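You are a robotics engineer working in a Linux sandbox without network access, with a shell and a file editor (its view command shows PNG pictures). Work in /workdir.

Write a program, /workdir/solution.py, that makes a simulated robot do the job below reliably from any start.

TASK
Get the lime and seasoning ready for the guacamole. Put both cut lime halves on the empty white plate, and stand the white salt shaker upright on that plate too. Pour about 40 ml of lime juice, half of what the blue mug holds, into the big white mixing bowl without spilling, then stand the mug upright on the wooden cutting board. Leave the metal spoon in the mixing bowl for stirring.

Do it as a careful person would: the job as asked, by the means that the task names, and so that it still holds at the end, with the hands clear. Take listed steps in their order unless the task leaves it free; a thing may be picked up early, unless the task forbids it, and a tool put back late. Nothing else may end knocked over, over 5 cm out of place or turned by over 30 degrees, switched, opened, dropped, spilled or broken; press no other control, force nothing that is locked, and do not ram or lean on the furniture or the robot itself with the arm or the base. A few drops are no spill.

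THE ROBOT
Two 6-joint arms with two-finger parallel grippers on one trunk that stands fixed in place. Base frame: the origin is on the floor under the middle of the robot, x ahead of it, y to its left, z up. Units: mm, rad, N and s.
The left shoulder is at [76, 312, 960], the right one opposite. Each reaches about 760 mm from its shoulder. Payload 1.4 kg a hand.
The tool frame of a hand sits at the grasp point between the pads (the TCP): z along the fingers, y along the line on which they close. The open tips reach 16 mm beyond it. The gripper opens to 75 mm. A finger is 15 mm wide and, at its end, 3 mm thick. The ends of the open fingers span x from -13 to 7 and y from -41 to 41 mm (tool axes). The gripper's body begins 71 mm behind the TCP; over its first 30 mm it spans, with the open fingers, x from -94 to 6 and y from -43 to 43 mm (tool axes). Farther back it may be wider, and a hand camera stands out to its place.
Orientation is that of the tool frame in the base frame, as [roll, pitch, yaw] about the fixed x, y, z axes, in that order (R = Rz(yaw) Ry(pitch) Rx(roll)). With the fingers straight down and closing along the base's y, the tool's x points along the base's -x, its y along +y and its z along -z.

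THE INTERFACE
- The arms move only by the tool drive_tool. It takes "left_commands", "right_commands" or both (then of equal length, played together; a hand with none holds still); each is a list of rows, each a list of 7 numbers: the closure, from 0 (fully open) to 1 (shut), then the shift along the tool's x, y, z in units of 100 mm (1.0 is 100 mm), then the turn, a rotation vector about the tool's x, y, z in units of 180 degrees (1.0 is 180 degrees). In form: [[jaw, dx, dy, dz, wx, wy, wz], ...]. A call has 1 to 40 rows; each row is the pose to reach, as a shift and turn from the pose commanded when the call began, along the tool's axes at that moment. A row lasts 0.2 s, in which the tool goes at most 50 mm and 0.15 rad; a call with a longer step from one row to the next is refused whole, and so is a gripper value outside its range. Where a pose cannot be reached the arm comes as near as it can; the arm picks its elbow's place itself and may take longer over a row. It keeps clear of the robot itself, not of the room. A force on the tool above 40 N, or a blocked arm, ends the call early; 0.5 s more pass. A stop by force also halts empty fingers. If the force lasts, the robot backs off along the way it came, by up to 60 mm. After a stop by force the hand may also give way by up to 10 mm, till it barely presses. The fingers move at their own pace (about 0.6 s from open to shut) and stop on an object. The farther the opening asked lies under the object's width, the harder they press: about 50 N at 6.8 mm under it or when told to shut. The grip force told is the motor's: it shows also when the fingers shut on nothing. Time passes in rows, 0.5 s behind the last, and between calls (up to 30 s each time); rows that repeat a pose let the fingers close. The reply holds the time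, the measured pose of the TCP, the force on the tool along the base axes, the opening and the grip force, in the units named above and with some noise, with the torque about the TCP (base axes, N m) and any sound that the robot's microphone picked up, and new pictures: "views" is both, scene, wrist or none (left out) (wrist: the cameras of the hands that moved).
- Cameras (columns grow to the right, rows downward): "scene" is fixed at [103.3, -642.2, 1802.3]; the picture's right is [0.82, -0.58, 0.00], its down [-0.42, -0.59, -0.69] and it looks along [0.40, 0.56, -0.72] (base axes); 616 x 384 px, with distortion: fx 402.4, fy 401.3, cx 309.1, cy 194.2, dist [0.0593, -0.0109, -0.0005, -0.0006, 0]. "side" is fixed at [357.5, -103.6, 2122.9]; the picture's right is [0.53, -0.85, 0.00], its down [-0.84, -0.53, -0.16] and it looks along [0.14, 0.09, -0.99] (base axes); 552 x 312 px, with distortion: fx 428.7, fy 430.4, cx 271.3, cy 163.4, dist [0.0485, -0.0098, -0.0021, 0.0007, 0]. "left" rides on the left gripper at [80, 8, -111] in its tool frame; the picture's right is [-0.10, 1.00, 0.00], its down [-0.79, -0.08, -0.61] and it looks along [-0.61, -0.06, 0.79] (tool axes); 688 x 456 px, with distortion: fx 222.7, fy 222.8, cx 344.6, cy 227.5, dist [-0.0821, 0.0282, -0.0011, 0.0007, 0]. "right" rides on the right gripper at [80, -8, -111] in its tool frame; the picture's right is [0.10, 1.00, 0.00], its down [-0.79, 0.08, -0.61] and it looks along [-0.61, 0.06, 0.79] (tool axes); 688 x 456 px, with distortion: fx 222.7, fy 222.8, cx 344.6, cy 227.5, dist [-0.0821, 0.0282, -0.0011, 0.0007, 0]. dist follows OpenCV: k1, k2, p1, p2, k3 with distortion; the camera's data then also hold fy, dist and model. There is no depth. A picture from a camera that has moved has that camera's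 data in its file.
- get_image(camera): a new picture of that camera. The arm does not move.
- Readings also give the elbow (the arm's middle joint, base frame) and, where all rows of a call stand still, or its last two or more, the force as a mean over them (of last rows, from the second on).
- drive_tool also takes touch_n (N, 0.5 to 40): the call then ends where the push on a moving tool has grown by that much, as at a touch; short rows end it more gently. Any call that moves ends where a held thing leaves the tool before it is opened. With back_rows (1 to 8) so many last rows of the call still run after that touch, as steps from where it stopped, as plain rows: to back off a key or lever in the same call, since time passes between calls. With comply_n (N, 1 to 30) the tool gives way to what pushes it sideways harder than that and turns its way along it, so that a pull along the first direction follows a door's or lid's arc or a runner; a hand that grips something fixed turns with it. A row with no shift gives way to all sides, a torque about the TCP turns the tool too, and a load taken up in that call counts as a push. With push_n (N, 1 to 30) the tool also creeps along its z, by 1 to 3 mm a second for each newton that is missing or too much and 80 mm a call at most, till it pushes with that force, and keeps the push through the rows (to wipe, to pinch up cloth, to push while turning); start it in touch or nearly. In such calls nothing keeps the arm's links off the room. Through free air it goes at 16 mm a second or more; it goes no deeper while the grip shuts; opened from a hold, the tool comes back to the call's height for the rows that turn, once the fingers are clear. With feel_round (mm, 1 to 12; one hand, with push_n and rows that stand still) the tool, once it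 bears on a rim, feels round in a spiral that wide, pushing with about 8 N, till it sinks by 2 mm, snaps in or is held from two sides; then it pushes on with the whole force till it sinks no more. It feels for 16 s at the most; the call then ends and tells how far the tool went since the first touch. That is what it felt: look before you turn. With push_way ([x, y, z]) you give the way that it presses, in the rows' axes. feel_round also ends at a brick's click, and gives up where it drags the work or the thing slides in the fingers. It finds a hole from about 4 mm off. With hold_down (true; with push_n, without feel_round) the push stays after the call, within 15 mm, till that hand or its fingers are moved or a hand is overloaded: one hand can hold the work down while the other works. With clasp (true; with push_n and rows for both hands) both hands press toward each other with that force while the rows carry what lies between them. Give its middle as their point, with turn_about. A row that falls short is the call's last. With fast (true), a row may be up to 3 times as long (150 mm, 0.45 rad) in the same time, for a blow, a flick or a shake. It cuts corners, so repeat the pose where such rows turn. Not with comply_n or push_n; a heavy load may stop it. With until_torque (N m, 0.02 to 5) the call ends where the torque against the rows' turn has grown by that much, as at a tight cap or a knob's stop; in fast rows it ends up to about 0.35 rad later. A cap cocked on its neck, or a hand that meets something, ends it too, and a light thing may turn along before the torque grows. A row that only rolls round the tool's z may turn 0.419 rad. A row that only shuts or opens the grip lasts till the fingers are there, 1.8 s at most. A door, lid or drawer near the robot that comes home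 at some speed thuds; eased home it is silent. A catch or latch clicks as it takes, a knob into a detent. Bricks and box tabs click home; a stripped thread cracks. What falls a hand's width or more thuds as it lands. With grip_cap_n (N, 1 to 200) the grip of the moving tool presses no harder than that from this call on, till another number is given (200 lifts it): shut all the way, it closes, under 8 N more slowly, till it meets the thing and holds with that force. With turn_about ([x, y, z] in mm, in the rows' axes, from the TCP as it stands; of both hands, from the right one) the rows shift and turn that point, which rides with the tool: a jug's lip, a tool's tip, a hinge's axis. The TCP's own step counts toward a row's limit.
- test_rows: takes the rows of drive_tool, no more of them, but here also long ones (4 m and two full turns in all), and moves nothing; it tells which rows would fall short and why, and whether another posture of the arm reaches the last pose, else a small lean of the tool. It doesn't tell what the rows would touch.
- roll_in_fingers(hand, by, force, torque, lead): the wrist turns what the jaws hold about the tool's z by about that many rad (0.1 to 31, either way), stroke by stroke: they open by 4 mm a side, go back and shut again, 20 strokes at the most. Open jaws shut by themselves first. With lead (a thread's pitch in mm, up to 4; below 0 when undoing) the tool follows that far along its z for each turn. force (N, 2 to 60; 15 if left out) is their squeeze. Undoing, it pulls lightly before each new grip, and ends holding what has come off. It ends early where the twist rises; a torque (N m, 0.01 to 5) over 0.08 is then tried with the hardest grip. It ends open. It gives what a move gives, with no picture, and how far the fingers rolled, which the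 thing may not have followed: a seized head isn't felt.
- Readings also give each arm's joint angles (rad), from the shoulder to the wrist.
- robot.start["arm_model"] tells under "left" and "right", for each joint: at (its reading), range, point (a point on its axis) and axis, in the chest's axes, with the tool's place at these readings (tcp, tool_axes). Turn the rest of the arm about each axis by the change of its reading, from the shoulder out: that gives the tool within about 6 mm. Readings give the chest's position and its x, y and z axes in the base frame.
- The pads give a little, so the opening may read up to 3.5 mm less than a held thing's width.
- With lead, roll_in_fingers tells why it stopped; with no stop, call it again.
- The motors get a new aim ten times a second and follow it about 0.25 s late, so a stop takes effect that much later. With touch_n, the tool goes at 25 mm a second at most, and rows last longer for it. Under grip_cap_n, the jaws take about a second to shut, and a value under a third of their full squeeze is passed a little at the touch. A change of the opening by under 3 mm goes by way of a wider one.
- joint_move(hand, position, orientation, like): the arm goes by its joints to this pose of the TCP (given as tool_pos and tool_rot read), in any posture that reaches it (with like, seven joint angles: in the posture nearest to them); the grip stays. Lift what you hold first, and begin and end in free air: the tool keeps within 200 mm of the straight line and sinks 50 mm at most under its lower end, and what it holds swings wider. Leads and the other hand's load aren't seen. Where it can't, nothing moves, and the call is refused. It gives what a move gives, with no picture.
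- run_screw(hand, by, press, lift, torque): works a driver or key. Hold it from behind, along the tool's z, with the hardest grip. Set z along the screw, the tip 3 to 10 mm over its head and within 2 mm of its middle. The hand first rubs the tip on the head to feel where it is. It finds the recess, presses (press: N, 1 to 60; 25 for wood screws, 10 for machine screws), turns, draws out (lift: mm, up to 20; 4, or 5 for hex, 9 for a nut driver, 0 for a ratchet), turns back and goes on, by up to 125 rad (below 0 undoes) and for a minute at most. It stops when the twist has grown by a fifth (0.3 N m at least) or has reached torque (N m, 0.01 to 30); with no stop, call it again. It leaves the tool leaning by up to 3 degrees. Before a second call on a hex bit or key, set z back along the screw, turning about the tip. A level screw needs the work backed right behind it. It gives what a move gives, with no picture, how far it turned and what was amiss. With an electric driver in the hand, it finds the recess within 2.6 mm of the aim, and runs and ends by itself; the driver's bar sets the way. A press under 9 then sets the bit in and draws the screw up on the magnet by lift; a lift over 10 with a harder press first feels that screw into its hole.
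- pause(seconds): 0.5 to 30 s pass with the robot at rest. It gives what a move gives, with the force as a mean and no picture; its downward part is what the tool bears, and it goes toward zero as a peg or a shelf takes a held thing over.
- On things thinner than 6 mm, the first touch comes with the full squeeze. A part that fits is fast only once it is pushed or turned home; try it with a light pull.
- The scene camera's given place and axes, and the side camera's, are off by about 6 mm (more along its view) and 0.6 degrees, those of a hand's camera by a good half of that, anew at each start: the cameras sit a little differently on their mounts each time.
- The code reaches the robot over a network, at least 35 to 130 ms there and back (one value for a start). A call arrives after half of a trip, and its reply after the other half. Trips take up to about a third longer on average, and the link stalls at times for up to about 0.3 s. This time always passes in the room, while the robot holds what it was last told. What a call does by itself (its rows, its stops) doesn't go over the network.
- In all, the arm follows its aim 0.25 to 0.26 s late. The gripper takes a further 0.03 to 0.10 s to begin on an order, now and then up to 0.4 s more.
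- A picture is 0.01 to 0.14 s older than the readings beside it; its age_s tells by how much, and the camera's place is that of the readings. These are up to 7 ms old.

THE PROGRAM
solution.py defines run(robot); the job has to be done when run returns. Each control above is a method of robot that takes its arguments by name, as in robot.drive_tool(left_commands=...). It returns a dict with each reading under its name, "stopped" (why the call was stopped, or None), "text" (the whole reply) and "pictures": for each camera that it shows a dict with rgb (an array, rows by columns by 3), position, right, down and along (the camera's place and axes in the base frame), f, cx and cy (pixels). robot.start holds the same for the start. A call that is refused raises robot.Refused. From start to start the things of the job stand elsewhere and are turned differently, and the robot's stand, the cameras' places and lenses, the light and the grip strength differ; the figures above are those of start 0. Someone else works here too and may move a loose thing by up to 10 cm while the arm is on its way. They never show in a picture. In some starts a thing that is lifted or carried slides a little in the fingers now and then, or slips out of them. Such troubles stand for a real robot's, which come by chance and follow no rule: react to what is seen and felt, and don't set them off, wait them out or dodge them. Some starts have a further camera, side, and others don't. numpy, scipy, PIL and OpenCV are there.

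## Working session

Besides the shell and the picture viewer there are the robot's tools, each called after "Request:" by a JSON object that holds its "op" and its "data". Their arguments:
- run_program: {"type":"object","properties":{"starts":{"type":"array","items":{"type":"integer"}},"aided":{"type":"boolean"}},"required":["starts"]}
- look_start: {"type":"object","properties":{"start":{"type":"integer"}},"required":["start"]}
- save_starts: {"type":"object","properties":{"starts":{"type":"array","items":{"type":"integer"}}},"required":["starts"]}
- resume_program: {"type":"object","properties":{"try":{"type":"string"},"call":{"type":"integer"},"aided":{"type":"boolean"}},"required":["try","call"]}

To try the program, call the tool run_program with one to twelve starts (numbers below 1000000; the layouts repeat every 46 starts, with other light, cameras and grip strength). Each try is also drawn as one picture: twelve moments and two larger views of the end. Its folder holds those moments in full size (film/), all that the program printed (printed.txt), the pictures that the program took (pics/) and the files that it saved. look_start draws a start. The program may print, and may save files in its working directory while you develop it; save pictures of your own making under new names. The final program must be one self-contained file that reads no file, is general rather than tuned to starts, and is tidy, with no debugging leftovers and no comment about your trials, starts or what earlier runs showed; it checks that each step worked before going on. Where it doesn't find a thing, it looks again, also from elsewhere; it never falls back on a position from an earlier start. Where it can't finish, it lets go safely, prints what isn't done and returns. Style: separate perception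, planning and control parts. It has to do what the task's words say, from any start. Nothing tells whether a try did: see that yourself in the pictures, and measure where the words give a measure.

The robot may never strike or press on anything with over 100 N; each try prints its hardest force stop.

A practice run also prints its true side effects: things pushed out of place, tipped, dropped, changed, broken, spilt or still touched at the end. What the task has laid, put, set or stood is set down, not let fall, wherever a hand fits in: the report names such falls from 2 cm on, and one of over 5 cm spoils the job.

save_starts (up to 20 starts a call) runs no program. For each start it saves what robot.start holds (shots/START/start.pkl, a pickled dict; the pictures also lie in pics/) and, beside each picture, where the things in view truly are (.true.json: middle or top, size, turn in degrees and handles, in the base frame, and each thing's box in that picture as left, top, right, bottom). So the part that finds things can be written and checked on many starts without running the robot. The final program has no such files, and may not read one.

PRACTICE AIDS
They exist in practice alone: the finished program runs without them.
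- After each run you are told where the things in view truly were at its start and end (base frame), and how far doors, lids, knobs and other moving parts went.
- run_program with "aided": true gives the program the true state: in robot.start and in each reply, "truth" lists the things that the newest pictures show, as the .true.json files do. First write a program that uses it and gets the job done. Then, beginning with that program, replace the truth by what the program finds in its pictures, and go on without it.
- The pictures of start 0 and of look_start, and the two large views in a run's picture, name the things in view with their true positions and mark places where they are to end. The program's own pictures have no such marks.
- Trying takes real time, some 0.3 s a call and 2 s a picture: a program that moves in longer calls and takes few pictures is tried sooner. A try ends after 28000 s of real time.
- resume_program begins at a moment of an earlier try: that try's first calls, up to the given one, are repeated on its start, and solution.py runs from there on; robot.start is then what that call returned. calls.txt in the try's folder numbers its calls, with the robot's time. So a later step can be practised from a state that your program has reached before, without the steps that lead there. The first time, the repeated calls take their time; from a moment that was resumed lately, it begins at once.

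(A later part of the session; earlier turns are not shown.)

```bash
cd /workdir && cat src/b_perception.py
```

```text
# ======================================================================================
# PERCEPTION: outlines of the shapes are matched to colour edges; one Kalman filter holds
# the things' poses together with the errors of the arms and of the cameras
# ======================================================================================

# Weights of log red, green and blue, and the values that count as "not" and "quite" that colour.
COLOURS = {"wood": ((1, -1, 0), 0.1, 0.45), "white": ((-1, 0, 1), -0.75, -0.15), "blue": ((-1, 0, 1), -0.7, 0.3),
           "green": ((-2, 3, -1), 0.1, 0.8), "metal": ((-1, 1, 0), -0.5, -0.05), "dark": ((-2, -0.5, 1.5), -7, -3)}
ARM_SPREAD = np.r_[np.array([0.5, 0.8, 0.8, 4, 2, 1.5]) * DEG, 10, 6, 6, np.array([0.4, 0.6, 0.3]) * DEG]
PLAY_SPREAD = np.r_[1.2, 1.2, 1.2, np.full(3, 0.3 * DEG)]
MOUNT_SPREAD = np.r_[2.3, 2.3, 4.5, np.full(3, 0.3 * DEG)]
FIXED_SPREAD = np.r_[6, 6, 12, np.full(3, 0.6 * DEG)]
SLIP_SPREAD = np.r_[2.5, 1.5, 2.5, np.array([2, 5, 2]) * DEG]
COMPASS = np.arange(-180, 180, 4) * DEG
# The evidence needed to call a thing found; 1 is a whole, clear outline in one picture.
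FOUND = {"board": 0.2, "bowl": 0.3, "plate": 0.2, "mug": 0.3, "salt": 0.35, "lime": 0.4, "spoon": 0.3}


def sample(image, pixels):
    """The image's values at pixels [rows, columns, 2]."""
    pixels = np.float32(pixels)
    parts = [cv2.remap(image, pixels[i:i + 30000], None, cv2.INTER_LINEAR, borderMode=cv2.BORDER_REPLICATE)
             for i in range(0, len(pixels), 30000)]
    return np.concatenate(parts)


def grid(middle, half, step):
    xs, ys = (np.arange(m - h, m + h + 1, step) for m, h in zip(middle, half))
    return np.stack(np.meshgrid(xs, ys, [0.0]), -1).reshape(-1, 3)


def camera_pose(picture):
    left, _, right = np.linalg.svd(np.c_[picture["right"], picture["down"], picture["along"]])
    pose = shift(picture["position"])
    pose[:3, :3] = left @ right
    return pose


class View:
    """One picture: its lens, its colour maps, and what is known to stand in front of what."""

    def __init__(self, name, picture):
        self.name = name
        self.given = camera_pose(picture)
        self.pose = self.given
        self.focal = np.array([picture["f"], picture.get("fy", picture["f"])])
        self.centre = np.array([picture["cx"], picture["cy"]])
        self.distortion = np.array(picture.get("dist", np.zeros(5)), float)
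        self.rgb = cv2.GaussianBlur(np.float32(picture["rgb"]), (0, 0), 0.7)
        self.size = np.array(self.rgb.shape[1::-1])
        logs = np.log(self.rgb + 6)
        self.maps = {colour: np.clip((logs @ np.float32(weights) - low) / (high - low), 0, 1)
                     for colour, (weights, low, high) in COLOURS.items()}
        self.depth = self.paint = None

    @property
    def eye(self):
        return self.pose[:3, 3]

    def project(self, points):
        """Pixels of points; those beside or behind the camera fall outside the picture."""
        local = (points - self.eye) @ self.pose[:3, :3]
        ahead = np.maximum(local[..., 2], np.hypot(local[..., 0], local[..., 1]) / 2.4 + 1e-9)
        x, y = local[..., 0] / ahead, local[..., 1] / ahead
        k1, k2, p1, p2, k3 = self.distortion
        r = x * x + y * y
        gain = 1 + r * (k1 + r * (k2 + r * k3))
        bent = [x * gain + 2 * p1 * x * y + p2 * (r + 2 * x * x), y * gain + p1 * (r + 2 * y * y) + 2 * p2 * x * y]
        return np.stack(bent, -1) * self.focal + self.centre

    def rays(self, pixels):
        """The directions in which the camera sees these pixels."""
        lens = np.array([[self.focal[0], 0, self.centre[0]], [0, self.focal[1], self.centre[1]], [0, 0, 1]])
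        flat = cv2.undistortPoints(np.float64(pixels)[:, None], lens, self.distortion)[:, 0]
        return np.c_[flat, np.ones(len(flat))] @ self.pose[:3, :3].T

    def trace(self, points, normals):
        """Pixels of points, and the pixels that they move for each mm along their normals."""
        pixels = self.project(points)
        return pixels, (self.project(points + 0.1 * normals) - pixels) * 10

    def outline(self, solid, pose, gap):
        """The outline of a solid at a pose, in the base frame, with points gap pixels apart."""
        points, normals = solid.outline(carry(inverse(pose), [self.eye])[0], gap / self.focal[0])
        return carry(pose, points), normals @ pose[:3, :3].T

    def cover(self, solids, spheres):
        """Draw (solid, pose, colour) and the arms' spheres into a depth picture."""
        drawn = [(np.linalg.norm(carry(pose, [solid.middle]) - self.eye) * (colour != "dark") + 1e4 * flat,
                  self.project(self.outline(solid, pose, 5)[0]), list(COLOURS).index(colour))
                 for solid, pose, colour, flat in solids]
        for centre, radius in ((sphere[:3], sphere[3]) for sphere in spheres):
            distance = np.linalg.norm(centre - self.eye)
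            across = unit(np.cross(centre - self.eye, [0.3, 0.5, 0.8]))
            rim = ring(radius + 6, 0, 0, 10)[:, :2] @ [across, np.cross(unit(centre - self.eye), across)]
            if (centre - self.eye) @ self.pose[:3, 2] > 0:
                drawn.append((distance, self.project(centre + rim), list(COLOURS).index("dark")))
        self.depth = np.full(self.rgb.shape[:2], 1e5, np.float32)
        self.paint = np.full(self.rgb.shape[:2], 255, np.uint8)
        for distance, polygon, paint in sorted(drawn, key=lambda item: -item[0]):
            if len(polygon) > 2:
                polygon = [np.rint(polygon).astype(np.int32)]
                cv2.fillPoly(self.depth, polygon, float(distance))
                cv2.fillPoly(self.paint, polygon, paint)
        self.depth = cv2.erode(self.depth, np.ones((5, 5), np.uint8))

    def cells(self, pixels):
        index = np.clip(np.rint(pixels), 0, self.size - 1).astype(int)
        return index[..., 1], index[..., 0]

    def shows(self, pixels, distance):
        """Whether these pixels are in the picture with nothing known nearer than the distance."""
        inside = np.all((pixels > 4) & (pixels < self.size - 5), -1)
        return inside & (self.depth[self.cells(pixels)] > distance - 1)

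    def shows_edge(self, pixels, steps, distance, colour):
        """As shows, and with another colour behind the edge."""
        behind = self.paint[self.cells(pixels + 3 * unit(steps))]
        return self.shows(pixels, distance) & (behind != list(COLOURS).index(colour))

    def contrast(self, colour, pixels, steps, inward, outward):
        """How much more of the colour lies so many mm inside these edge points than outside."""
        scale = np.maximum(np.linalg.norm(steps, axis=-1, keepdims=True), 1e-6)
        inner = sample(self.maps[colour], pixels - steps * np.maximum(inward, 1.0 / scale))
        outer = sample(self.maps[colour], pixels + steps * np.maximum(outward, 2.0 / scale))
        return np.clip(inner - outer, -0.2, 0.4)

    def find_edges(self, colour, pixels, ways, windows):
        """Pixels along each way to the edge where the colour ends, and the size of that step."""
        far = int(np.ceil(windows.max()))
        offsets = np.arange(-far, far + 1.0)
        line = sample(self.maps[colour], pixels[:, None] + np.arange(-far - 3, far + 4.0)[:, None] * ways[:, None])
        steps = cv2.filter2D(line, -1, np.float32([[1, 1, 1, 0, -1, -1, -1]]) / 3)[:, 3:-3]
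        merit = np.minimum(steps, 0.5 + 0.1 * steps) * np.exp(-0.5 * (offsets / windows[:, None]) ** 2)
        best = np.where(np.abs(offsets) <= windows[:, None], merit, -1).argmax(1)
        fine = np.arange(-2.5, 2.6, 0.5)
        line = sample(self.rgb, pixels[:, None] + (offsets[best, None] + fine)[..., None] * ways[:, None])
        slope = np.linalg.norm(line[:, 2:] - line[:, :-2], axis=2)
        slope = np.maximum(slope - 0.7 * slope.max(1, keepdims=True), 0) + 1e-9
        return offsets[best] + slope @ fine[1:-1] / slope.sum(1), steps[np.arange(len(best)), best]


@dataclass
class Marks:
    """Outline points of one thing in one picture."""
    name: str
    colour: str
    points: np.ndarray
    normals: np.ndarray
    share: float  # the part of the whole outline that they are
    motion: np.ndarray  # how each moves, relative to the camera, with the filter's state


def motion_of(points, pose, slope):
    """How points of a body move with the state, given how its pose does."""
    return slope[None, :3] + np.cross(slope[3:].T[None], (points - pose[:3, 3])[:, None]).swapaxes(1, 2)


class World:
    """What is known about the things, the arms and the cameras."""

    def __init__(self):
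        self.slots, self.mean, self.cov = {}, np.zeros(0), np.zeros((0, 0))
        self.anchors, self.holders = {}, {}
        self.read, self.opening, self.mounts = {}, {}, {}
        self.handle_votes = np.zeros(len(COMPASS))
        self.random = np.random.default_rng(0)
        for hand in HANDS:
            self.reset(hand + " arm", ARM_SPREAD)
            self.reset(hand + " play", PLAY_SPREAD)
            self.reset(hand, MOUNT_SPREAD)
        for camera in ("scene", "side"):
            self.reset(camera, FIXED_SPREAD)

    # ---- the state

    def reset(self, name, spread):
        if name not in self.slots:
            self.slots[name] = np.arange(len(spread)) + len(self.mean)
            self.mean, self.cov = np.pad(self.mean, (0, len(spread))), np.pad(self.cov, (0, len(spread)))
        slot = self.slots[name]
        self.mean[slot] = self.cov[slot] = self.cov[:, slot] = 0
        self.loosen(name, spread)

    def loosen(self, name, spread):
        slot = self.slots[name]
        self.cov[slot, slot] += np.square(spread)

    def note_arm(self, hand, pose, opening):
        """New readings; the play of the joints is forgotten with the way gone."""
        if hand in self.read:
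            moved = twist_between(self.read[hand], pose)
            kept = np.exp(-(np.linalg.norm(moved[:3]) + 200 * np.linalg.norm(moved[3:])) / 300)
            slot = self.slots[hand + " play"]
            self.mean[slot] *= kept
            self.cov[slot] *= kept
            self.cov[:, slot] *= kept
            self.loosen(hand + " play", PLAY_SPREAD * np.sqrt(1 - kept**2))
        self.read[hand], self.opening[hand] = pose, opening

    def put(self, name, pose, spread=8.0, tilt=0.0):
        """The thing rests about here."""
        turn = 0.0 if shape_of(name).round else min(spread, 8.0) * DEG
        self.anchors[name], self.holders[name] = pose, None
        self.reset(name, [spread, spread, 0.3 + 30 * tilt, tilt, tilt, turn])
        if name == "mug":
            self.handle_votes = 0.1 * np.cos(COMPASS - bearing(pose[:3, 0]))

    def put_in_hand(self, name, hand, pose_in_hand):
        self.anchors[name], self.holders[name] = pose_in_hand, hand
        self.reset(name, SLIP_SPREAD)

    def unsettle(self, name):
        """Allow for a thing having been nudged, or having slid in the fingers."""
        turn = 0.0 if shape_of(name).round or name == "board" else 2 * DEG
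        self.loosen(name, SLIP_SPREAD if self.holders[name] else [3, 3, 0, 0, 0, turn])

    def supposing(self, name, pose):
        """A world in which the thing rests at this pose."""
        world = copy.deepcopy(self)
        world.put(name, pose)
        return world

    def forget(self, name):
        self.anchors.pop(name, None)
        self.holders.pop(name, None)

    def load_of(self, hand):
        return next((name for name, holder in self.holders.items() if holder == hand), None)

    # ---- poses that follow from the state

    def arm(self, hand, state=None):
        state = self.mean if state is None else state
        return Arm(hand, state[self.slots[hand + " arm"]], state[self.slots[hand + " play"]])

    def tool(self, hand, state=None):
        return self.arm(hand, state).true_pose(self.read[hand])

    def angles(self, hand):
        return self.arm(hand).true_angles(self.read[hand])

    def spheres(self, hand):
        return np.vstack(arm_spheres(hand, self.arm(hand).frames(self.angles(hand)), self.opening[hand]))

    def in_hand(self, name, state=None):
        return nudged(self.anchors[name], (self.mean if state is None else state)[self.slots[name]])

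    def pose(self, name, state=None):
        hand = self.holders[name]
        return self.tool(hand, state) @ self.in_hand(name, state) if hand else self.in_hand(name, state)

    def place(self, name):
        return self.pose(name)[:3, 3]

    def camera(self, view, state=None):
        error = nudged(np.eye(4), (self.mean if state is None else state)[self.slots[view.name]])
        if view.name in HANDS:
            return self.tool(view.name, state) @ self.mounts[view.name] @ error
        return view.given @ error

    def slope(self, pose_of, slots, hand):
        """The twist of a pose for each unit of the state."""
        slope, here = np.zeros((6, len(self.mean))), pose_of(self.mean)
        slots = slots + ([hand + " arm", hand + " play"] if hand in HANDS else [])
        for i in np.concatenate([self.slots[name] for name in slots]):
            state = self.mean.copy()
            state[i] += 1e-4
            slope[:, i] = twist_between(here, pose_of(state)) / 1e-4
        return slope

    def on_board(self, places, inset=0.0):
        local = carry(inverse(self.pose("board")), np.reshape(places, (-1, 3)))
        return np.all(np.abs(local[:, :2]) < BOARD_HALF - inset, 1).reshape(np.shape(places)[:-1])

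    def grounded(self, places, thing):
        """These places at the height of whatever would carry the thing there."""
        places = np.array(places, float)
        places[..., 2] = np.where(self.on_board(places), BOARD_TOP, COUNTER_TOP)
        for name in ("plate", "bowl"):
            if name in self.anchors and name != thing:
                inside = np.linalg.norm((places - self.place(name))[..., :2], axis=-1) < 90
                places[..., 2] = np.where(inside, self.place(name)[2] + PLATE_FLOOR, places[..., 2])
        return places

    # ---- pictures

    def prepare(self, view, without=None):
        """Set the picture's camera pose and what hides what in it, without one thing or solid."""
        view.pose = self.camera(view)
        solids = [(solid, self.pose(name), shape_of(name).colour, name == "plate")
                  for name in self.anchors if name not in ("board", without)
                  for solid in shape_of(name).solids if solid is not without]
        spheres = []
        for hand in HANDS:
            tool = self.tool(hand)
            solids += [(solid, tool, "dark", False) for solid in PALM_SOLIDS if hand == view.name]
            solids += [(solid, tool @ shift([0, side * self.opening[hand] / 2, 0]), "dark", False)
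                       for side, solid in FINGER_SOLIDS.items() if hand == view.name]
            if hand != view.name:
                spheres += list(self.spheres(hand))
        view.cover(solids, spheres)

    def thing_marks(self, view, slopes):
        marks = []
        for name in self.anchors:
            shape, pose = shape_of(name), self.pose(name)
            parts, count = [], 1e-9
            for solid in shape.solids:
                points, normals = view.outline(solid, pose, 8 if name == "board" else 3)
                distance = np.linalg.norm(carry(pose, [solid.middle]) - view.eye)
                distance += {"board": 2e4, "plate": 1e4}.get(name, 0)
                keep = view.shows_edge(*view.trace(points, normals), distance, shape.colour)
                parts.append(np.c_[points, normals][keep])
                count += len(points)
            parts = np.vstack(parts)
            if len(parts) >= 5:
                points, normals = np.hsplit(parts[::1 + len(parts) // 100], 2)
                motion = motion_of(points, pose, slopes[name]) - motion_of(points, view.pose, slopes["camera"])
                marks.append(Marks(name, shape.colour, points, normals, len(parts) / count, motion))
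        return marks

    def finger_marks(self, view, slopes):
        tool, points, normals = self.tool(view.name), [], []
        for side, (k, (start, end)) in itertools.product((-1, 1), enumerate(FINGER_EDGES)):
            line = carry(tool, (beads(start, end, 3.0)[1:, :3] + [0, self.opening[view.name] / 2, 0]) * [1, side, 1])
            normal = unit(np.cross(line - view.eye, line[-1] - line[0]))
            points.append(line)
            normals.append(normal * np.sign(normal @ tool[:3, 1] * side * (1 if k < 2 else -1))[:, None])
        points, normals = np.vstack(points), np.vstack(normals)
        motion = motion_of(points, tool, slopes["tool"]) - motion_of(points, view.pose, slopes["camera"])
        return [Marks("fingers", "dark", points, normals, 1.0, motion)]

    def rough_fit(self, view, marks):
        """Try many states that the filter deems possible; go to the one that fits best."""
        values, vectors = np.linalg.eigh(self.cov)
        root = vectors * np.sqrt(np.maximum(values, 0))
        thinned = [(m, slice(None, None, 1 + len(m.points) // 30)) for m in marks]
        traces = [view.trace(m.points[k], m.normals[k]) for m, k in thinned]
        doubt = np.vstack([np.einsum("ni,nij->nj", m.normals[k], m.motion[k]) @ root
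                           * np.linalg.norm(steps, axis=1)[:, None] for (m, k), (_, steps) in zip(thinned, traces)])
        _, sizes, ways = np.linalg.svd(doubt / np.sqrt(len(doubt)), full_matrices=False)
        if sizes[0] < 2.0:
            return
        ways, best = ways[:6] @ root.T, np.zeros(len(sizes[:6]))
        for width, count in ((1.2, 2500), (0.4, 800), (0.15, 400)):
            blur = np.clip(width * sizes[0] / 4, 2.0, 7.0)
            scatter = np.minimum(1.2, width * sizes[0] / np.maximum(sizes[:6], 1e-6))
            tries = best + np.r_[[0 * best], self.random.normal(size=(count, len(best))) * scatter]
            merit = -0.15 * np.sum(tries**2, 1)
            for (m, k), (_, steps) in zip(thinned, traces):
                pixels = view.project(m.points[k] + np.einsum("nij,sj->sni", m.motion[k] @ ways.T, tries))
                merit += view.contrast(m.colour, pixels, unit(steps), blur, blur).sum(1)
            best = tries[merit.argmax()]
        self.mean = self.mean + best @ ways

    def fine_fit(self, view, marks_of, slopes, prior):
        """Pull the outlines onto the edges; tell for each thing how much shows and how well it fits."""
        fits, cov = {}, self.cov
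        for turn, (pixel_window, window) in enumerate(((9, 6), (7, 4), (5, 3), (3, 2), (3, 2))):
            if turn % 2 == 0:
                self.prepare(view)
            view.pose = self.camera(view)
            rows, misses, scales, widths, weights = [], [], [], [], []
            for m in marks_of(view, slopes):
                pixels, steps = view.trace(m.points, m.normals)
                scale = np.linalg.norm(steps, axis=1)
                width = np.clip(window * scale, pixel_window, 2.5 * pixel_window)
                miss, step = view.find_edges(m.colour, pixels, unit(steps), width)
                clear = step > 0.1
                fits[m.name] = (m.share, np.mean(clear & (np.abs(miss) < np.maximum(1.5, 1.8 * scale))))
                trusted = turn < 3 or fits[m.name][1] > 0.35
                rows.append(np.einsum("ni,nij->nj", m.normals, m.motion) * scale[:, None])
                misses.append(miss)
                widths.append(width / 3)
                weights.append(trusted * clear * min(1, 30 / len(miss)) / (1.2**2 + (0.8 * scale) ** 2))
            if not rows:
                break
            rows, misses, widths, weights = (np.concatenate(a) for a in (rows, misses, widths, weights))
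            start = self.mean
            for _ in range(4):
                weight = weights / (1 + ((misses - rows @ (self.mean - start)) / widths) ** 2) ** 2
                cov = np.linalg.solve(np.eye(len(prior)) + self.cov @ (rows.T * weight) @ rows, self.cov)
                self.mean = prior + cov @ (rows.T * weight) @ (misses + rows @ (start - prior))
        self.cov = (cov + cov.T) / 2
        self.prepare(view)
        return fits

    def absorb(self, view):
        """Update all that is known by a picture that was taken with the arms where they are."""
        slopes = {name: self.slope(lambda state: self.pose(name, state), [name], self.holders[name])
                  for name in self.anchors}
        slopes["camera"] = self.slope(lambda state: self.camera(view, state), [view.name], view.name)
        prior = self.mean
        self.prepare(view)
        marks = self.thing_marks(view, slopes)
        if marks:
            self.rough_fit(view, marks)
        fits = self.fine_fit(view, self.thing_marks, slopes, prior)
        if "mug" in fits and fits["mug"][1] > 0.4 and not self.holders["mug"]:
            self.vote_on_handle(view)
        return fits

    def absorb_all(self, views):
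        """Absorb pictures; tell for each thing how surely they show it (above 0) or its absence."""
        sureness = dict.fromkeys(self.anchors, 0.0)
        for view in views:
            for name, (share, fit) in self.absorb(view).items():
                sureness[name] += share * (fit - 0.4)
        return sureness

    def vote_on_handle(self, view):
        """Turn the mug to where the pictures so far show its handle, or could be hiding it."""
        self.prepare(view, without=MUG_EAR)
        poses = shift(self.place("mug")) @ spin(2, COMPASS)
        self.handle_votes = 0.9 * self.handle_votes + self.evidence("mug", [MUG_EAR], poses, [view], 2.5)
        turn = wrap(COMPASS[self.handle_votes.argmax()] - bearing(self.pose("mug")[:3, 0]))
        if abs(turn) > 12 * DEG:
            self.anchors["mug"] = self.anchors["mug"] @ spin(2, turn)
            self.loosen("mug", [0, 0, 0, 0, 0, 8 * DEG])
        self.prepare(view)

    def calibrate_mount(self, view):
        """Find how a hand's camera sits on its mount from the outline of the open fingers."""
        slopes = {"tool": self.slope(lambda state: self.tool(view.name, state), [], view.name),
                  "camera": self.slope(lambda state: self.camera(view, state), [view.name], view.name)}
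        self.fine_fit(view, self.finger_marks, slopes, self.mean)

    # ---- searching

    def evidence(self, name, solids, poses, views, slack):
        """For each pose, the sum over the views of how well the outline fits, to within slack mm."""
        colour, total = shape_of(name).colour, np.zeros(len(poses))
        for view in views:
            eyes = carry(inverse(poses), [view.eye])[:, 0]
            merit, count = np.zeros(len(poses)), np.full(len(poses), 1e-9)
            groups = np.unique(np.rint(unit(eyes) * 5) @ [1, 11, 121], return_inverse=True)[1]
            for solid, group in itertools.product(solids, range(groups.max() + 1)):
                members = np.flatnonzero(groups == group)
                eye = eyes[members].mean(0)
                size = np.ptp(solid.corners, axis=0)
                points, normals = solid.outline(eye, np.linalg.norm(size) / np.linalg.norm(eye - solid.middle) / 14)
                if len(points) < 3:
                    continue
                turned = normals @ np.swapaxes(poses[members, :3, :3], 1, 2)
                pixels, steps = view.trace(carry(poses[members], points), turned)
                distance = np.linalg.norm(eyes[members] - solid.middle, axis=1)[:, None]
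                seen = view.shows_edge(pixels, steps, distance + 2e4 * (name in ("board", "plate")), colour)
                contrast = view.contrast(colour, pixels, steps, min(slack, size[1] / 4), slack + 1)
                merit[members] += np.sum(seen * (contrast - 0.08), 1) / 0.32
                count[members] += len(points)
            total += merit / count
        return total

    def search(self, name, places, views, step, turns=(0.0,)):
        """The best pose of the thing with its foot near one of these places, and the evidence for it."""
        shape = shape_of(name)
        for view in views:
            self.prepare(view, without=name)
        poses = (shift(places)[:, None] @ spin(2, np.array(turns))).reshape(-1, 4, 4)
        merit = self.evidence(name, shape.solids[:1], poses, views, step * 0.7)
        best = poses[np.argsort(-merit)[:40]]
        if len(shape.solids) > 1:
            best = (best[:, None] @ spin(2, COMPASS)).reshape(-1, 4, 4)
        merit = self.evidence(name, shape.solids, best, views, step * 0.6)
        return best[merit.argmax()], merit.max()

    def vacant(self, name, places):
        """Those of the places where no other small thing stands."""
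        keep = np.ones(len(places), bool)
        for other in self.anchors:
            if other != name and other not in ("board", "plate") and not self.holders[other]:
                apart = np.linalg.norm((places - self.place(other))[:, :2], axis=1)
                keep &= apart > FOOTPRINT[kind_of(other)] + FOOTPRINT[kind_of(name)] - 10
        return places[keep]

    def look_for(self, name, views, near=None, radius=None):
        """Search a thing near a place, or wherever it may stand; tell whether it was found."""
        step = {"board": 14.0, "plate": 8.0, "bowl": 7.0}.get(name, 5.0)
        turns = {"board": np.arange(-30, 31, 5), "spoon": np.arange(0, 180, 45)}.get(name, np.zeros(1)) * DEG
        if near is not None:
            places = grid(near, (radius, radius), step)
            places = places[np.linalg.norm((places - near)[:, :2], axis=1) < radius]
        elif name == "board":
            places = grid((620, 100), (250, 600), step)
        else:
            places = grid(self.place("board"), BOARD_HALF + ((40, 380) if name == "plate" else 20), step)
        if name in ("board", "plate"):
            places[:, 2] = COUNTER_TOP
            places = places if name == "board" else places[~self.on_board(places, -40)]
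        else:
            places = self.vacant(name, self.grounded(places, name))
        pose, merit = self.search(name, places, views, step, turns)
        if merit > FOUND[kind_of(name)]:
            self.put(name, pose, 25.0 if len(views) == 1 else 10.0)
        return merit > FOUND[kind_of(name)]

    def find_swing(self, name, pivot, views):
        """Find how far a held thing has swung about its point between the pads; tell the evidence."""
        held, tool = self.in_hand(name), self.tool(self.holders[name])
        pivot = shift(carry(held, [pivot])[0])
        options = pivot @ spin(1, np.arange(-180, 180, 2) * DEG) @ inverse(pivot) @ held
        for view in views:
            self.prepare(view, without=name)
        merit = self.evidence(name, shape_of(name).solids, tool @ options, views, 3.0)
        self.put_in_hand(name, self.holders[name], options[merit.argmax()])
        return merit.max()

    def juice(self, view):
        """The ml in the mug by the level that best fits a picture of its inside, and how well it fits."""
        view.pose, pose = self.camera(view), self.pose("mug")
        mouth = grid((0, 0), (33, 33), 0.7)
        pixels = view.project(carry(pose, mouth[np.linalg.norm(mouth, axis=1) < 33] + MUG_HEIGHT * UP))
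        colours, rays = sample(view.rgb, pixels[:, None])[:, 0], view.rays(pixels)
        yellow = (colours[:, 1] - colours[:, 2]) / (colours[:, 1] + 6)
        cubes = np.vstack([grid((0, 0), (36, 36), 1.0) + height * UP for height in np.arange(0.5, MUG_HEIGHT)])
        heights = np.sort(carry(pose, cubes[within_mug(cubes)])[:, 2])
        amounts, fits = np.arange(2, 130, 1), []
        for height in heights[amounts * 1000]:
            wet = within_mug(carry(inverse(pose), view.eye + rays * (height - view.eye[2]) / rays[:, 2:]))
            fits.append(np.corrcoef(wet, yellow)[0, 1] if 0.03 < wet.mean() < 0.97 else 0.0)
        return np.mean(amounts[fits > max(fits) - 0.004]), max(fits)

    def survey(self, views):
        """Find all things that aren't known yet, the big ones first; tell which are still missing."""
        fixed = [view for view in views if view.name not in HANDS]
        for view in fixed:
            if "board" in self.anchors or self.look_for("board", [view]):
                for name in ("bowl", "mug"):
                    if name not in self.anchors:
                        self.look_for(name, [view])
                self.absorb(view)
        if "board" in self.anchors:
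            for view in views[len(fixed):]:
                self.absorb(view)
            for name in THINGS:
                if name not in self.anchors:
                    self.look_for(name, views)
            for view in views:
                self.absorb(view)
        return [name for name in THINGS if name not in self.anchors]
```

```bash
cd /workdir && cat src/c_planning.py
```

```text
# ======================================================================================
# PLANNING: many candidate poses are rated by reach and clearance; ways go by joint angles
# ======================================================================================

ROOMY = 45.0  # a gap that is as good as any larger one
TRAVEL_GAP = 22.0
HOVER = 65.0  # how far before a grasp or a setting down the straight way begins
EASY = 1.2  # the cost of a plan that isn't worth bettering by a stop on the way
TURNS = np.arange(-180, 180, 7.5) * DEG
PARKED = {hand: hand_pose((270, -380 * MIRROR[hand], 1150), 0.0, 35 * DEG) for hand in HANDS}
PAD = np.array([1.0, 0.0, 10.0])  # the middle of the fingertips' pads
SPOON_PINCH = np.array([-130.0, 0.0, 4.5])


@dataclass
class Grip:
    opening: float  # on the way to the thing
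    release: float  # on the way from it
    force: float
    widths: tuple  # the openings that a good hold may read


GRIPS = {"lime": Grip(74, 62, 14, (36, 54)), "salt": Grip(72, 60, 25, (30, 44)),
         "mug": Grip(36, 32, 60, (0.8, 22)), "spoon": Grip(34, 26, 3, (1.2, 16))}


class Room:
    """What an arm has to keep clear of."""

    def __init__(self, world, hand, without=()):
        names = [name for name in world.anchors if name not in without and world.holders[name] != hand]
        self.to_board = inverse(world.pose("board"))
        self.walls = [(inverse(world.pose(name)), shape_of(name).walls) for name in names if shape_of(name).walls]
        self.balls = [placed(world.pose(name), shape_of(name).knobs) for name in names
                      if shape_of(name).knobs is not None]

    def ground_gap(self, spheres):
        """The least gap to counter and board."""
        beyond = np.abs(carry(self.to_board, spheres[..., :3]) - UP * BOARD_THICKNESS / 2)
        beyond -= np.r_[BOARD_HALF, BOARD_THICKNESS / 2]
        board = np.linalg.norm(np.maximum(beyond, 0), axis=-1) + np.minimum(beyond.max(-1), 0)
        return (np.minimum(board, spheres[..., 2] - COUNTER_TOP) - spheres[..., 3]).min(-1)

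    def thing_gap(self, spheres):
        """The least gap to the things and to whatever stands behind the board."""
        centres, radii = spheres[..., :3].reshape(-1, 3), spheres[..., 3].ravel()
        gap = np.minimum(ROOMY + radii, BOARD_HALF[0] + 25 - carry(self.to_board, centres)[:, 0])
        for to_thing, walls in self.walls:
            local = carry(to_thing, centres)
            near = np.flatnonzero(np.linalg.norm(local, axis=1) < 150 + ROOMY + radii)
            section = np.c_[np.hypot(local[near, 0], local[near, 1]), local[near, 2]]
            for r0, z0, r1, z1, thickness in walls:
                start, run = np.array([r0, z0]), np.array([r1 - r0, z1 - z0])
                nearest = start + np.clip((section - start) @ run / (run @ run), 0, 1)[:, None] * run
                gap[near] = np.minimum(gap[near], np.linalg.norm(section - nearest, axis=1) - thickness)
        for balls in self.balls:
            low, high = (balls[:, :3] - balls[:, 3:]).min(0), (balls[:, :3] + balls[:, 3:]).max(0)
            near = np.flatnonzero(np.linalg.norm(centres - np.clip(centres, low, high), axis=1) < ROOMY + radii)
            gap[near] = np.minimum(gap[near], (cdist(centres[near], balls[:, :3]) - balls[:, 3]).min(1))
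        return (gap - radii).reshape(spheres.shape[:-1]).min(-1)

    def gap(self, spheres):
        return np.minimum(self.ground_gap(spheres), self.thing_gap(spheres))


def worry(margin, scale=5.0):
    """The cost of a small margin; endless where none is left."""
    return np.where(margin > 0, np.exp(-np.maximum(margin, 0) / scale), np.inf)


def add_cost(costs, cost_of, poses):
    """Add to the costs of those poses that aren't ruled out yet."""
    able = np.flatnonzero(np.isfinite(costs))
    if len(able):
        costs[able] += cost_of(poses[able])


def combinations(*values):
    """Arrays that together run through every combination of the values."""
    return [array.ravel() for array in np.meshgrid(*values, indexing="ij")]


def backed_off(tool, distance):
    """Tool poses drawn back along the fingers and upward: the way of open fingers."""
    return shift(distance * unit(0.6 * UP - tool[..., :3, 2])) @ tool


def lifted(tool, distance):
    """Tool poses raised and drawn back a little: the way of a load."""
    return shift(distance * unit(3 * UP - tool[..., :3, 2])) @ tool


def straight_way(arm, start, goal):
    """Joint angles along the straight way between two tool poses."""
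    twist = twist_between(start, goal)
    count = 1 + int(max(np.linalg.norm(twist[:3]) / 4, np.linalg.norm(twist[3:]) / DEG))
    return arm.solve(np.array([nudged(start, twist * k) for k in np.linspace(0, 1, count + 1)]))[0]


class Planner:
    """Plans for one arm in the room as it is known now, without some things."""

    def __init__(self, world, hand, without=()):
        self.world, self.hand, self.arm = world, hand, world.arm(hand)
        self.room = Room(world, hand, without)
        self.load = world.load_of(hand) if world.load_of(hand) not in without else None

    def heading(self, place):
        return bearing(place - ARM_BASE[self.hand])

    def cost(self, tools, opening):
        """How near tool poses are to the arm's limits and to bumping into something."""
        def bumping(angles):
            body, fingers = arm_spheres(self.hand, self.arm.frames(angles), opening)
            return 2 * worry(self.room.gap(body)) + worry(self.room.thing_gap(fingers), 4.0)

        angles, slack = self.arm.solve(tools)
        costs = worry(slack - 0.5) + 0.1 * (angles[:, 4] - np.pi / 2) ** 2 + 0.03 * angles[:, 5] ** 2
        add_cost(costs, bumping, angles)
        return costs

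    def visit_cost(self, tools, opening, costs=0.0):
        """The cost of coming to tool poses and of leaving them along the straight ways."""
        costs = costs + 0.3 * worry(self.arm.solve(lifted(tools, HOVER))[1] + 3)
        add_cost(costs, lambda tools: self.cost(tools, opening), tools)
        for distance in (12, 25, 45, HOVER):
            add_cost(costs, lambda tools: 0.15 * self.cost(backed_off(tools, distance), opening), tools)
        return costs

    def setting(self, name, in_hand, poses, costs):
        """The best of these poses for setting down a thing so held, and its cost."""
        def load_cost(tools):
            spheres = [placed(lifted(tools, height) @ in_hand, shape_of(name).spheres) for height in (0, 15, 30)]
            return worry(self.room.thing_gap(np.concatenate(spheres, 1)) + 2, 8.0)

        tools = poses @ inverse(in_hand)
        costs = self.visit_cost(tools, GRIPS[kind_of(name)].release, costs)
        add_cost(costs, load_cost, tools)
        return poses[costs.argmin()], costs.min()

    def raised(self, angles, height):
        """A posture with the tool so much higher, drawn toward the robot as far as that needs."""
        tool = self.arm.frames(angles)[3]
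        inward = -level(self.heading(tool[:3, 3]))
        across = np.cross(inward, UP)
        options = [nudged(tool, np.r_[height * UP + back * inward, -across * rise * DEG])
                   for back, rise in itertools.product((0, 20, 45, 80, 130), (0, 10, 20))]
        found, slack = self.arm.solve(np.array(options))
        return found[np.argmax(np.minimum(slack, 3))]

    def detours(self, start, goal):
        heights = (0, 30, 60, 100, 150, 200)
        outs, ins = ([end] + [self.raised(end, height) for height in heights[1:]] for end in (start, goal))
        for i, j in sorted(itertools.product(range(len(heights)), repeat=2), key=lambda ij: sum(ij) + max(ij)):
            yield [start, outs[i], ins[j], goal]
        parked = self.arm.solve(PARKED[self.hand])[0]
        for i, j in itertools.product((1, 3, 5), repeat=2):
            yield [start, outs[i], np.r_[outs[i][0], parked[1:]], np.r_[ins[j][0], parked[1:]], ins[j], goal]

    def route(self, goal):
        """Joint angles from where the arm is to a tool pose, clear of everything and no higher than needed."""
        start, (goal, slack) = self.world.angles(self.hand), self.arm.solve(goal)
        if slack < -6:
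            raise Trouble("the place is out of reach")
        room, best, best_lack = copy.copy(self.room), None, np.inf
        room.balls = room.balls + [self.world.spheres(other) + [0, 0, 0, 15] for other in HANDS if other != self.hand]
        for stops in self.detours(start, goal):
            path = np.vstack([np.linspace(a, b, 2 + int(np.abs(b - a).max() / 0.02)) for a, b in zip(stops, stops[1:])])
            frames = self.arm.frames(path)
            parts = list(arm_spheres(self.hand, frames, self.world.opening[self.hand]))
            if self.load:
                poses = frames[3] @ self.world.in_hand(self.load)
                parts.append(placed(poses, shape_of(self.load).spheres))
                if self.load == "mug" and tilt_of(poses).max() > max(25 * DEG, tilt_of(poses[[0, -1]]).max() + DEG):
                    continue
            way = np.r_[0, np.cumsum(np.linalg.norm(np.diff(frames[3][:, :3, 3], axis=0), axis=1))]
            gaps = np.array([room.gap(spheres) for spheres in parts])
            wanted = np.minimum(np.minimum(gaps[:, :1] + 0.2 * way, gaps[:, -1:] + 0.2 * (way[-1] - way)), TRAVEL_GAP)
            lack = (wanted - gaps).max()
            if lack < best_lack:
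                best, best_lack = path, lack
            if lack < 2:
                break
        if best_lack > TRAVEL_GAP / 2:
            raise Trouble("there is no free way")
        return best


# ---- goals: goal(planner, name, in_hand) tells the best pose for a thing so held, and its cost


def on_plate(world, name):
    if name not in world.anchors or world.holders[name]:
        return False
    return np.linalg.norm((world.place(name) - world.place("plate"))[:2]) < (42 if name == "salt" else 68)


def all_turns(places, costs):
    """Upright poses at these places, turned every way, with the places' costs."""
    return (shift(places)[:, None] @ spin(2, TURNS)).reshape(-1, 4, 4), np.repeat(costs, len(TURNS))


def onto_plate(planner, name, in_hand):
    """The lime halves go side by side at the edge of the plate's floor, the salt where room is left."""
    world = planner.world
    middle = world.place("plate") + PLATE_FLOOR * UP
    if name == "salt":
        spots = middle + np.vstack([[0, 0, 0], ring(15, 0, 0, 8)[:, :3], ring(28, 0, 0, 16)[:, :3]])
        return planner.setting(name, in_hand, *all_turns(spots, np.zeros(len(spots))))
    spots = middle + ring(43, 0, 0, 20)[:, :3]
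    costs = 0.05 - 0.001 * (spots - middle)[:, 0]
    for other in LIMES:
        if other != name and on_plate(world, other):
            costs += ((np.linalg.norm((spots - world.place(other))[:, :2], axis=1) - 76) / 20) ** 2
    return planner.setting(name, in_hand, *all_turns(spots, costs))


def board_spots(world, name, step):
    """Places on the board that are well away from its edges and from the other things."""
    size, spots = FOOTPRINT[kind_of(name)], grid(world.place("board"), BOARD_HALF, step) + BOARD_TOP * UP
    spots = spots[world.on_board(spots, size + 20)]
    for other in world.anchors:
        if other not in (name, "board", "plate"):
            outline = carry(world.pose(other), np.vstack([solid.corners for solid in shape_of(other).solids]))
            spots = spots[cdist(spots[:, :2], outline[:, :2]).min(1) > size + 15]
            spots = spots[np.linalg.norm((spots - world.place(other))[:, :2], axis=1) > FOOTPRINT[kind_of(other)]]
    return spots


def onto_board(planner, name, in_hand):
    """Somewhere in easy reach on the board, clear of the ways that the spoon has to take."""
    world = planner.world
    spots = board_spots(world, name, 30)
    costs = np.linalg.norm((spots - ARM_BASE[planner.hand])[:, :2], axis=1) / 1000
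    if name != "spoon" and "spoon" in world.anchors:
        base = min(ARM_BASE.values(), key=lambda base: np.linalg.norm(base - world.place("spoon")))
        ways = np.vstack([np.linspace(base, world.place(end), 30) for end in ("spoon", "bowl")])
        costs += 1.5 * np.exp(-(cdist(spots[:, :2], ways[:, :2]).min(1) / 110) ** 2)
    best = np.argsort(costs)[:30]
    return planner.setting(name, in_hand, *all_turns(spots[best], costs[best]))


def into_bowl(planner, name, in_hand):
    """The spoon's head rests on the bowl's floor, and its handle is close over the rim."""
    floor = planner.world.place("bowl") + BOWL_FLOOR * UP
    heading, pitch, along = combinations(planner.heading(floor) + np.arange(-48, 49, 12) * DEG,
                                         np.arange(20, 87, 3) * DEG, np.arange(-35, 36, 10))
    poses = hand_pose([0, 0, 0], heading, pitch) @ in_hand
    poses[:, :3, 3] = floor + along[:, None] * level(heading)
    spheres = placed(poses, SPOON_SPHERES)
    poses[:, 2, 3] += floor[2] - (spheres[..., 2] - spheres[..., 3]).min(1)
    slope = np.arctan2(-poses[:, 2, 0], np.sum(poses[:, :3, 0] * level(heading), 1))
    gap = planner.room.thing_gap(placed(poses, SPOON_SPHERES[SPOON_SPHERES[:, 0] < -60]))
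    costs = np.where(slope > 15 * DEG, ((slope - 36 * DEG) / (22 * DEG)) ** 2 + worry(gap, 2.0) + gap / 60, np.inf)
    costs = planner.visit_cost(poses @ inverse(in_hand), GRIPS[name].release, costs)
    return poses[costs.argmin()], costs.min()


def hanging(planner, name, in_hand):
    """The spoon hangs from the fingers over the board, at an angle to them that suits the bowl."""
    world, pivot = planner.world, shift(carry(in_hand, [SPOON_PINCH])[0])
    spots, pitches = board_spots(world, name, 25), np.arange(10, 45, 6) * DEG
    swung = [pivot @ spin(1, pitch - np.pi / 2) @ shift(-SPOON_PINCH) for pitch in pitches]
    later = np.array([into_bowl(planner, name, held)[1] for held in swung]) + pitches / (30 * DEG)
    spot, pitch = combinations(np.arange(len(spots)), np.arange(len(pitches)))
    tools = hand_pose(spots[spot] + 178 * UP, planner.heading(spots[spot]), pitches[pitch])
    costs = later[pitch] + np.linalg.norm((spots[spot] - world.place(name))[:, :2], axis=1) / 400
    add_cost(costs, lambda tools: 0.5 * planner.cost(tools, 10), tools)
    return tools[costs.argmin()] @ in_hand, costs.min()


@dataclass
class Pour:
    """Ways of tilting the mug sideways about its lip; each field may hold many."""
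    lip: np.ndarray  # the place over which the lip stays, as high as the mug's lowest point
    way: np.ndarray  # the bearing toward which the mug tilts
    side: np.ndarray  # 1 or -1: the lip is a quarter turn left or right of the handle

    def __getitem__(self, index):
        return Pour(self.lip[index], self.way[index], self.side[index])

    def pose(self, tilt):
        return (shift(self.lip + MUG_HEIGHT * np.cos(tilt) * UP) @ spin(2, self.way) @ spin(1, tilt)
                @ shift([-MUG_WALL, 0, -MUG_HEIGHT]) @ spin(2, -self.side * np.pi / 2))


def over_bowl(planner, name, in_hand):
    """The mug pours near the bowl's middle and stays above its rim; this tells a Pour, not a pose."""
    rim = planner.world.place("bowl") + BOWL_HEIGHT * UP
    offsets = np.vstack([[0, 0, 0], ring(25, 0, 0, 6)[:, :3], ring(50, 0, 0, 12)[:, :3]])
    index, height, way, side = combinations(np.arange(len(offsets)), (12, 24), np.arange(70, 170, 10) * DEG, (-1, 1))
    pours = Pour(rim + offsets[index] + height[:, None] * UP, planner.heading(rim) - side * way, side)
    costs = (np.linalg.norm(offsets[index] + 12 * level(pours.way), axis=1) / 60) ** 4 + height / 150
    for tilt in np.array([80, 66, 48]) * DEG:
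        add_cost(costs, lambda pours: planner.cost(pours.pose(tilt) @ inverse(in_hand), 14) / 2, pours)
        add_cost(costs, lambda pours: worry(planner.room.gap(placed(pours.pose(tilt), SHAPES[name].spheres))), pours)
    return pours[costs.argmin()], costs.min()


# ---- grasps


@dataclass
class Move:
    """A grasp and the goal that it is chosen for."""
    cost: float
    hand: str = None
    tool: np.ndarray = None
    goal: object = None


def holds_on(name, by_rim=False):
    """Lists of tool poses in a thing's frame, with their costs; those of one list hold it much alike."""
    kind = kind_of(name)
    if kind == "lime":
        return [(hand_pose(22 * UP, TURNS, pitch * DEG), 0.0) for pitch in (20, 28, 35, 41, 46, 50, 53)]
    if kind == "salt":
        return [(hand_pose(height * UP, TURNS, pitch * DEG) @ shift([3, 0, -depth]), cost)
                for height, depth, cost in ((68, 0, 0.0), (79, 4, 0.1), (84, 10, 0.5))
                for pitch in (40, 50, 58, 65, 71, 76, 80, 83)]
    if kind == "spoon":
        return [(hand_pose(SPOON_PINCH * [1, 1, 0] + UP * (6 * np.cos(pitch) + 5 * np.sin(pitch)),
                           [end + askew * DEG], pitch) @ shift(-PAD), (askew / 35) ** 2)
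                for end in (0, np.pi) for askew in range(-36, 37, 12) for pitch in np.arange(0, 50, 8) * DEG]
    if by_rim:
        return [(hand_pose((MUG_HEIGHT - 11) * UP + side * MUG_WALL * level(part + np.pi / 2), part, pitch * DEG)
                 @ shift([2, 0, -2]), 0.0)
                for side in (-1, 1) for pitch in (10, 25, 40, 55) for part in np.array_split(TURNS, 16)]
    return [(hand_pose([[61, 0, 55]], np.pi, pitch * DEG), 0.0) for pitch in (40, 48, 55, 62, 68, 74)]


def plan_grasp(world, name, goal, holds):
    """The move that is best for taking the thing and for the goal after that."""
    pose, best = world.pose(name), Move(np.inf)
    options = []
    for hand in HANDS:
        taker, carrier = Planner(world, hand), Planner(world, hand, [name])
        for tools, extra in holds:
            costs = taker.visit_cost(pose @ tools, GRIPS[kind_of(name)].opening, extra)
            options.append((costs.min(), carrier, tools[costs.argmin()]))
    for cost, carrier, tool in sorted(options, key=lambda option: option[0])[:20]:
        if cost < best.cost:
            cost += goal(carrier, name, inverse(tool))[1]
            best = min(best, Move(cost, carrier.hand, pose @ tool, goal), key=lambda move: move.cost)
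    return best


def stop_on_the_way(world, name, goal):
    """A goal: a pose on the board from which the thing is easily brought to this goal."""
    spots = np.vstack([world.place(name), board_spots(world, name, 45)])
    apart = np.linalg.norm((spots - world.place(name))[:, :2], axis=1)
    spots = spots[np.argsort(apart)[:12 if name == "mug" else 40]]
    poses, costs = all_turns(spots, np.full(len(spots), np.inf))
    for hand in HANDS:
        planner = Planner(world, hand, [name])
        options = [(extra + goal(planner, name, inverse(tools[0]))[1], tools[0]) for tools, extra in holds_on(name)]
        for rest, tool in sorted(options, key=lambda option: option[0])[:4]:
            costs = np.minimum(costs, planner.visit_cost(poses @ tool, GRIPS[kind_of(name)].opening, rest))
    if shape_of(name).round:
        costs = np.repeat(costs.reshape(len(spots), -1).min(1), len(TURNS))
    return lambda planner, name, in_hand: planner.setting(name, in_hand, poses, costs)


def plan_move(world, name, goal):
    """The move to the goal or, where that is hard, to a stop from which it is easier."""
    move = plan_grasp(world, name, goal, holds_on(name))
    if move.cost > EASY and name != "spoon":
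        stop = stop_on_the_way(world, name, goal)
        holds = holds_on(name) + (holds_on(name, by_rim=True) if name == "mug" else [])
        detour = plan_grasp(world, name, stop, holds)
        if detour.cost + 0.4 < move.cost:
            return detour
    if not move.hand:
        raise Trouble(f"the {name} is out of reach")
    return move


def plan_look(world, point, slant):
    """A free hand and a tool pose from which its camera looks down on a point at about this slant."""
    best = Move(np.inf)
    for hand in (hand for hand in HANDS if not world.load_of(hand)):
        planner = Planner(world, hand)
        heading, pitch, aside, distance = combinations(planner.heading(point) + np.array([-30, 0, 30]) * DEG,
                                                       np.arange(5, 60, 6) * DEG, np.array([14, 22, 30, 36]) * DEG,
                                                       (150, 180, 220, 270, 330))
        tools = hand_pose([0, 0, 0], heading, pitch)
        cameras = tools @ world.mounts[hand] @ spin(0, aside)
        tools[:, :3, 3] = point - distance[:, None] * cameras[:, :3, 2] - cameras[:, :3, 3]
        costs = ((np.arccos(-cameras[:, 2, 2]) - slant) / (20 * DEG)) ** 2 + distance / 400
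        add_cost(costs, lambda tools: planner.cost(tools, FULL_OPENING), tools)
        add_cost(costs, lambda tools: planner.cost(shift(-18 * UP) @ tools, FULL_OPENING), tools)
        add_cost(costs, lambda tools: worry(tools[:, 2, 3] - BOARD_TOP - 50), tools)
        best = min(best, Move(costs.min(), hand, tools[costs.argmin()]), key=lambda move: move.cost)
    if not best.hand:
        raise Trouble("no hand can look there")
    return best
```

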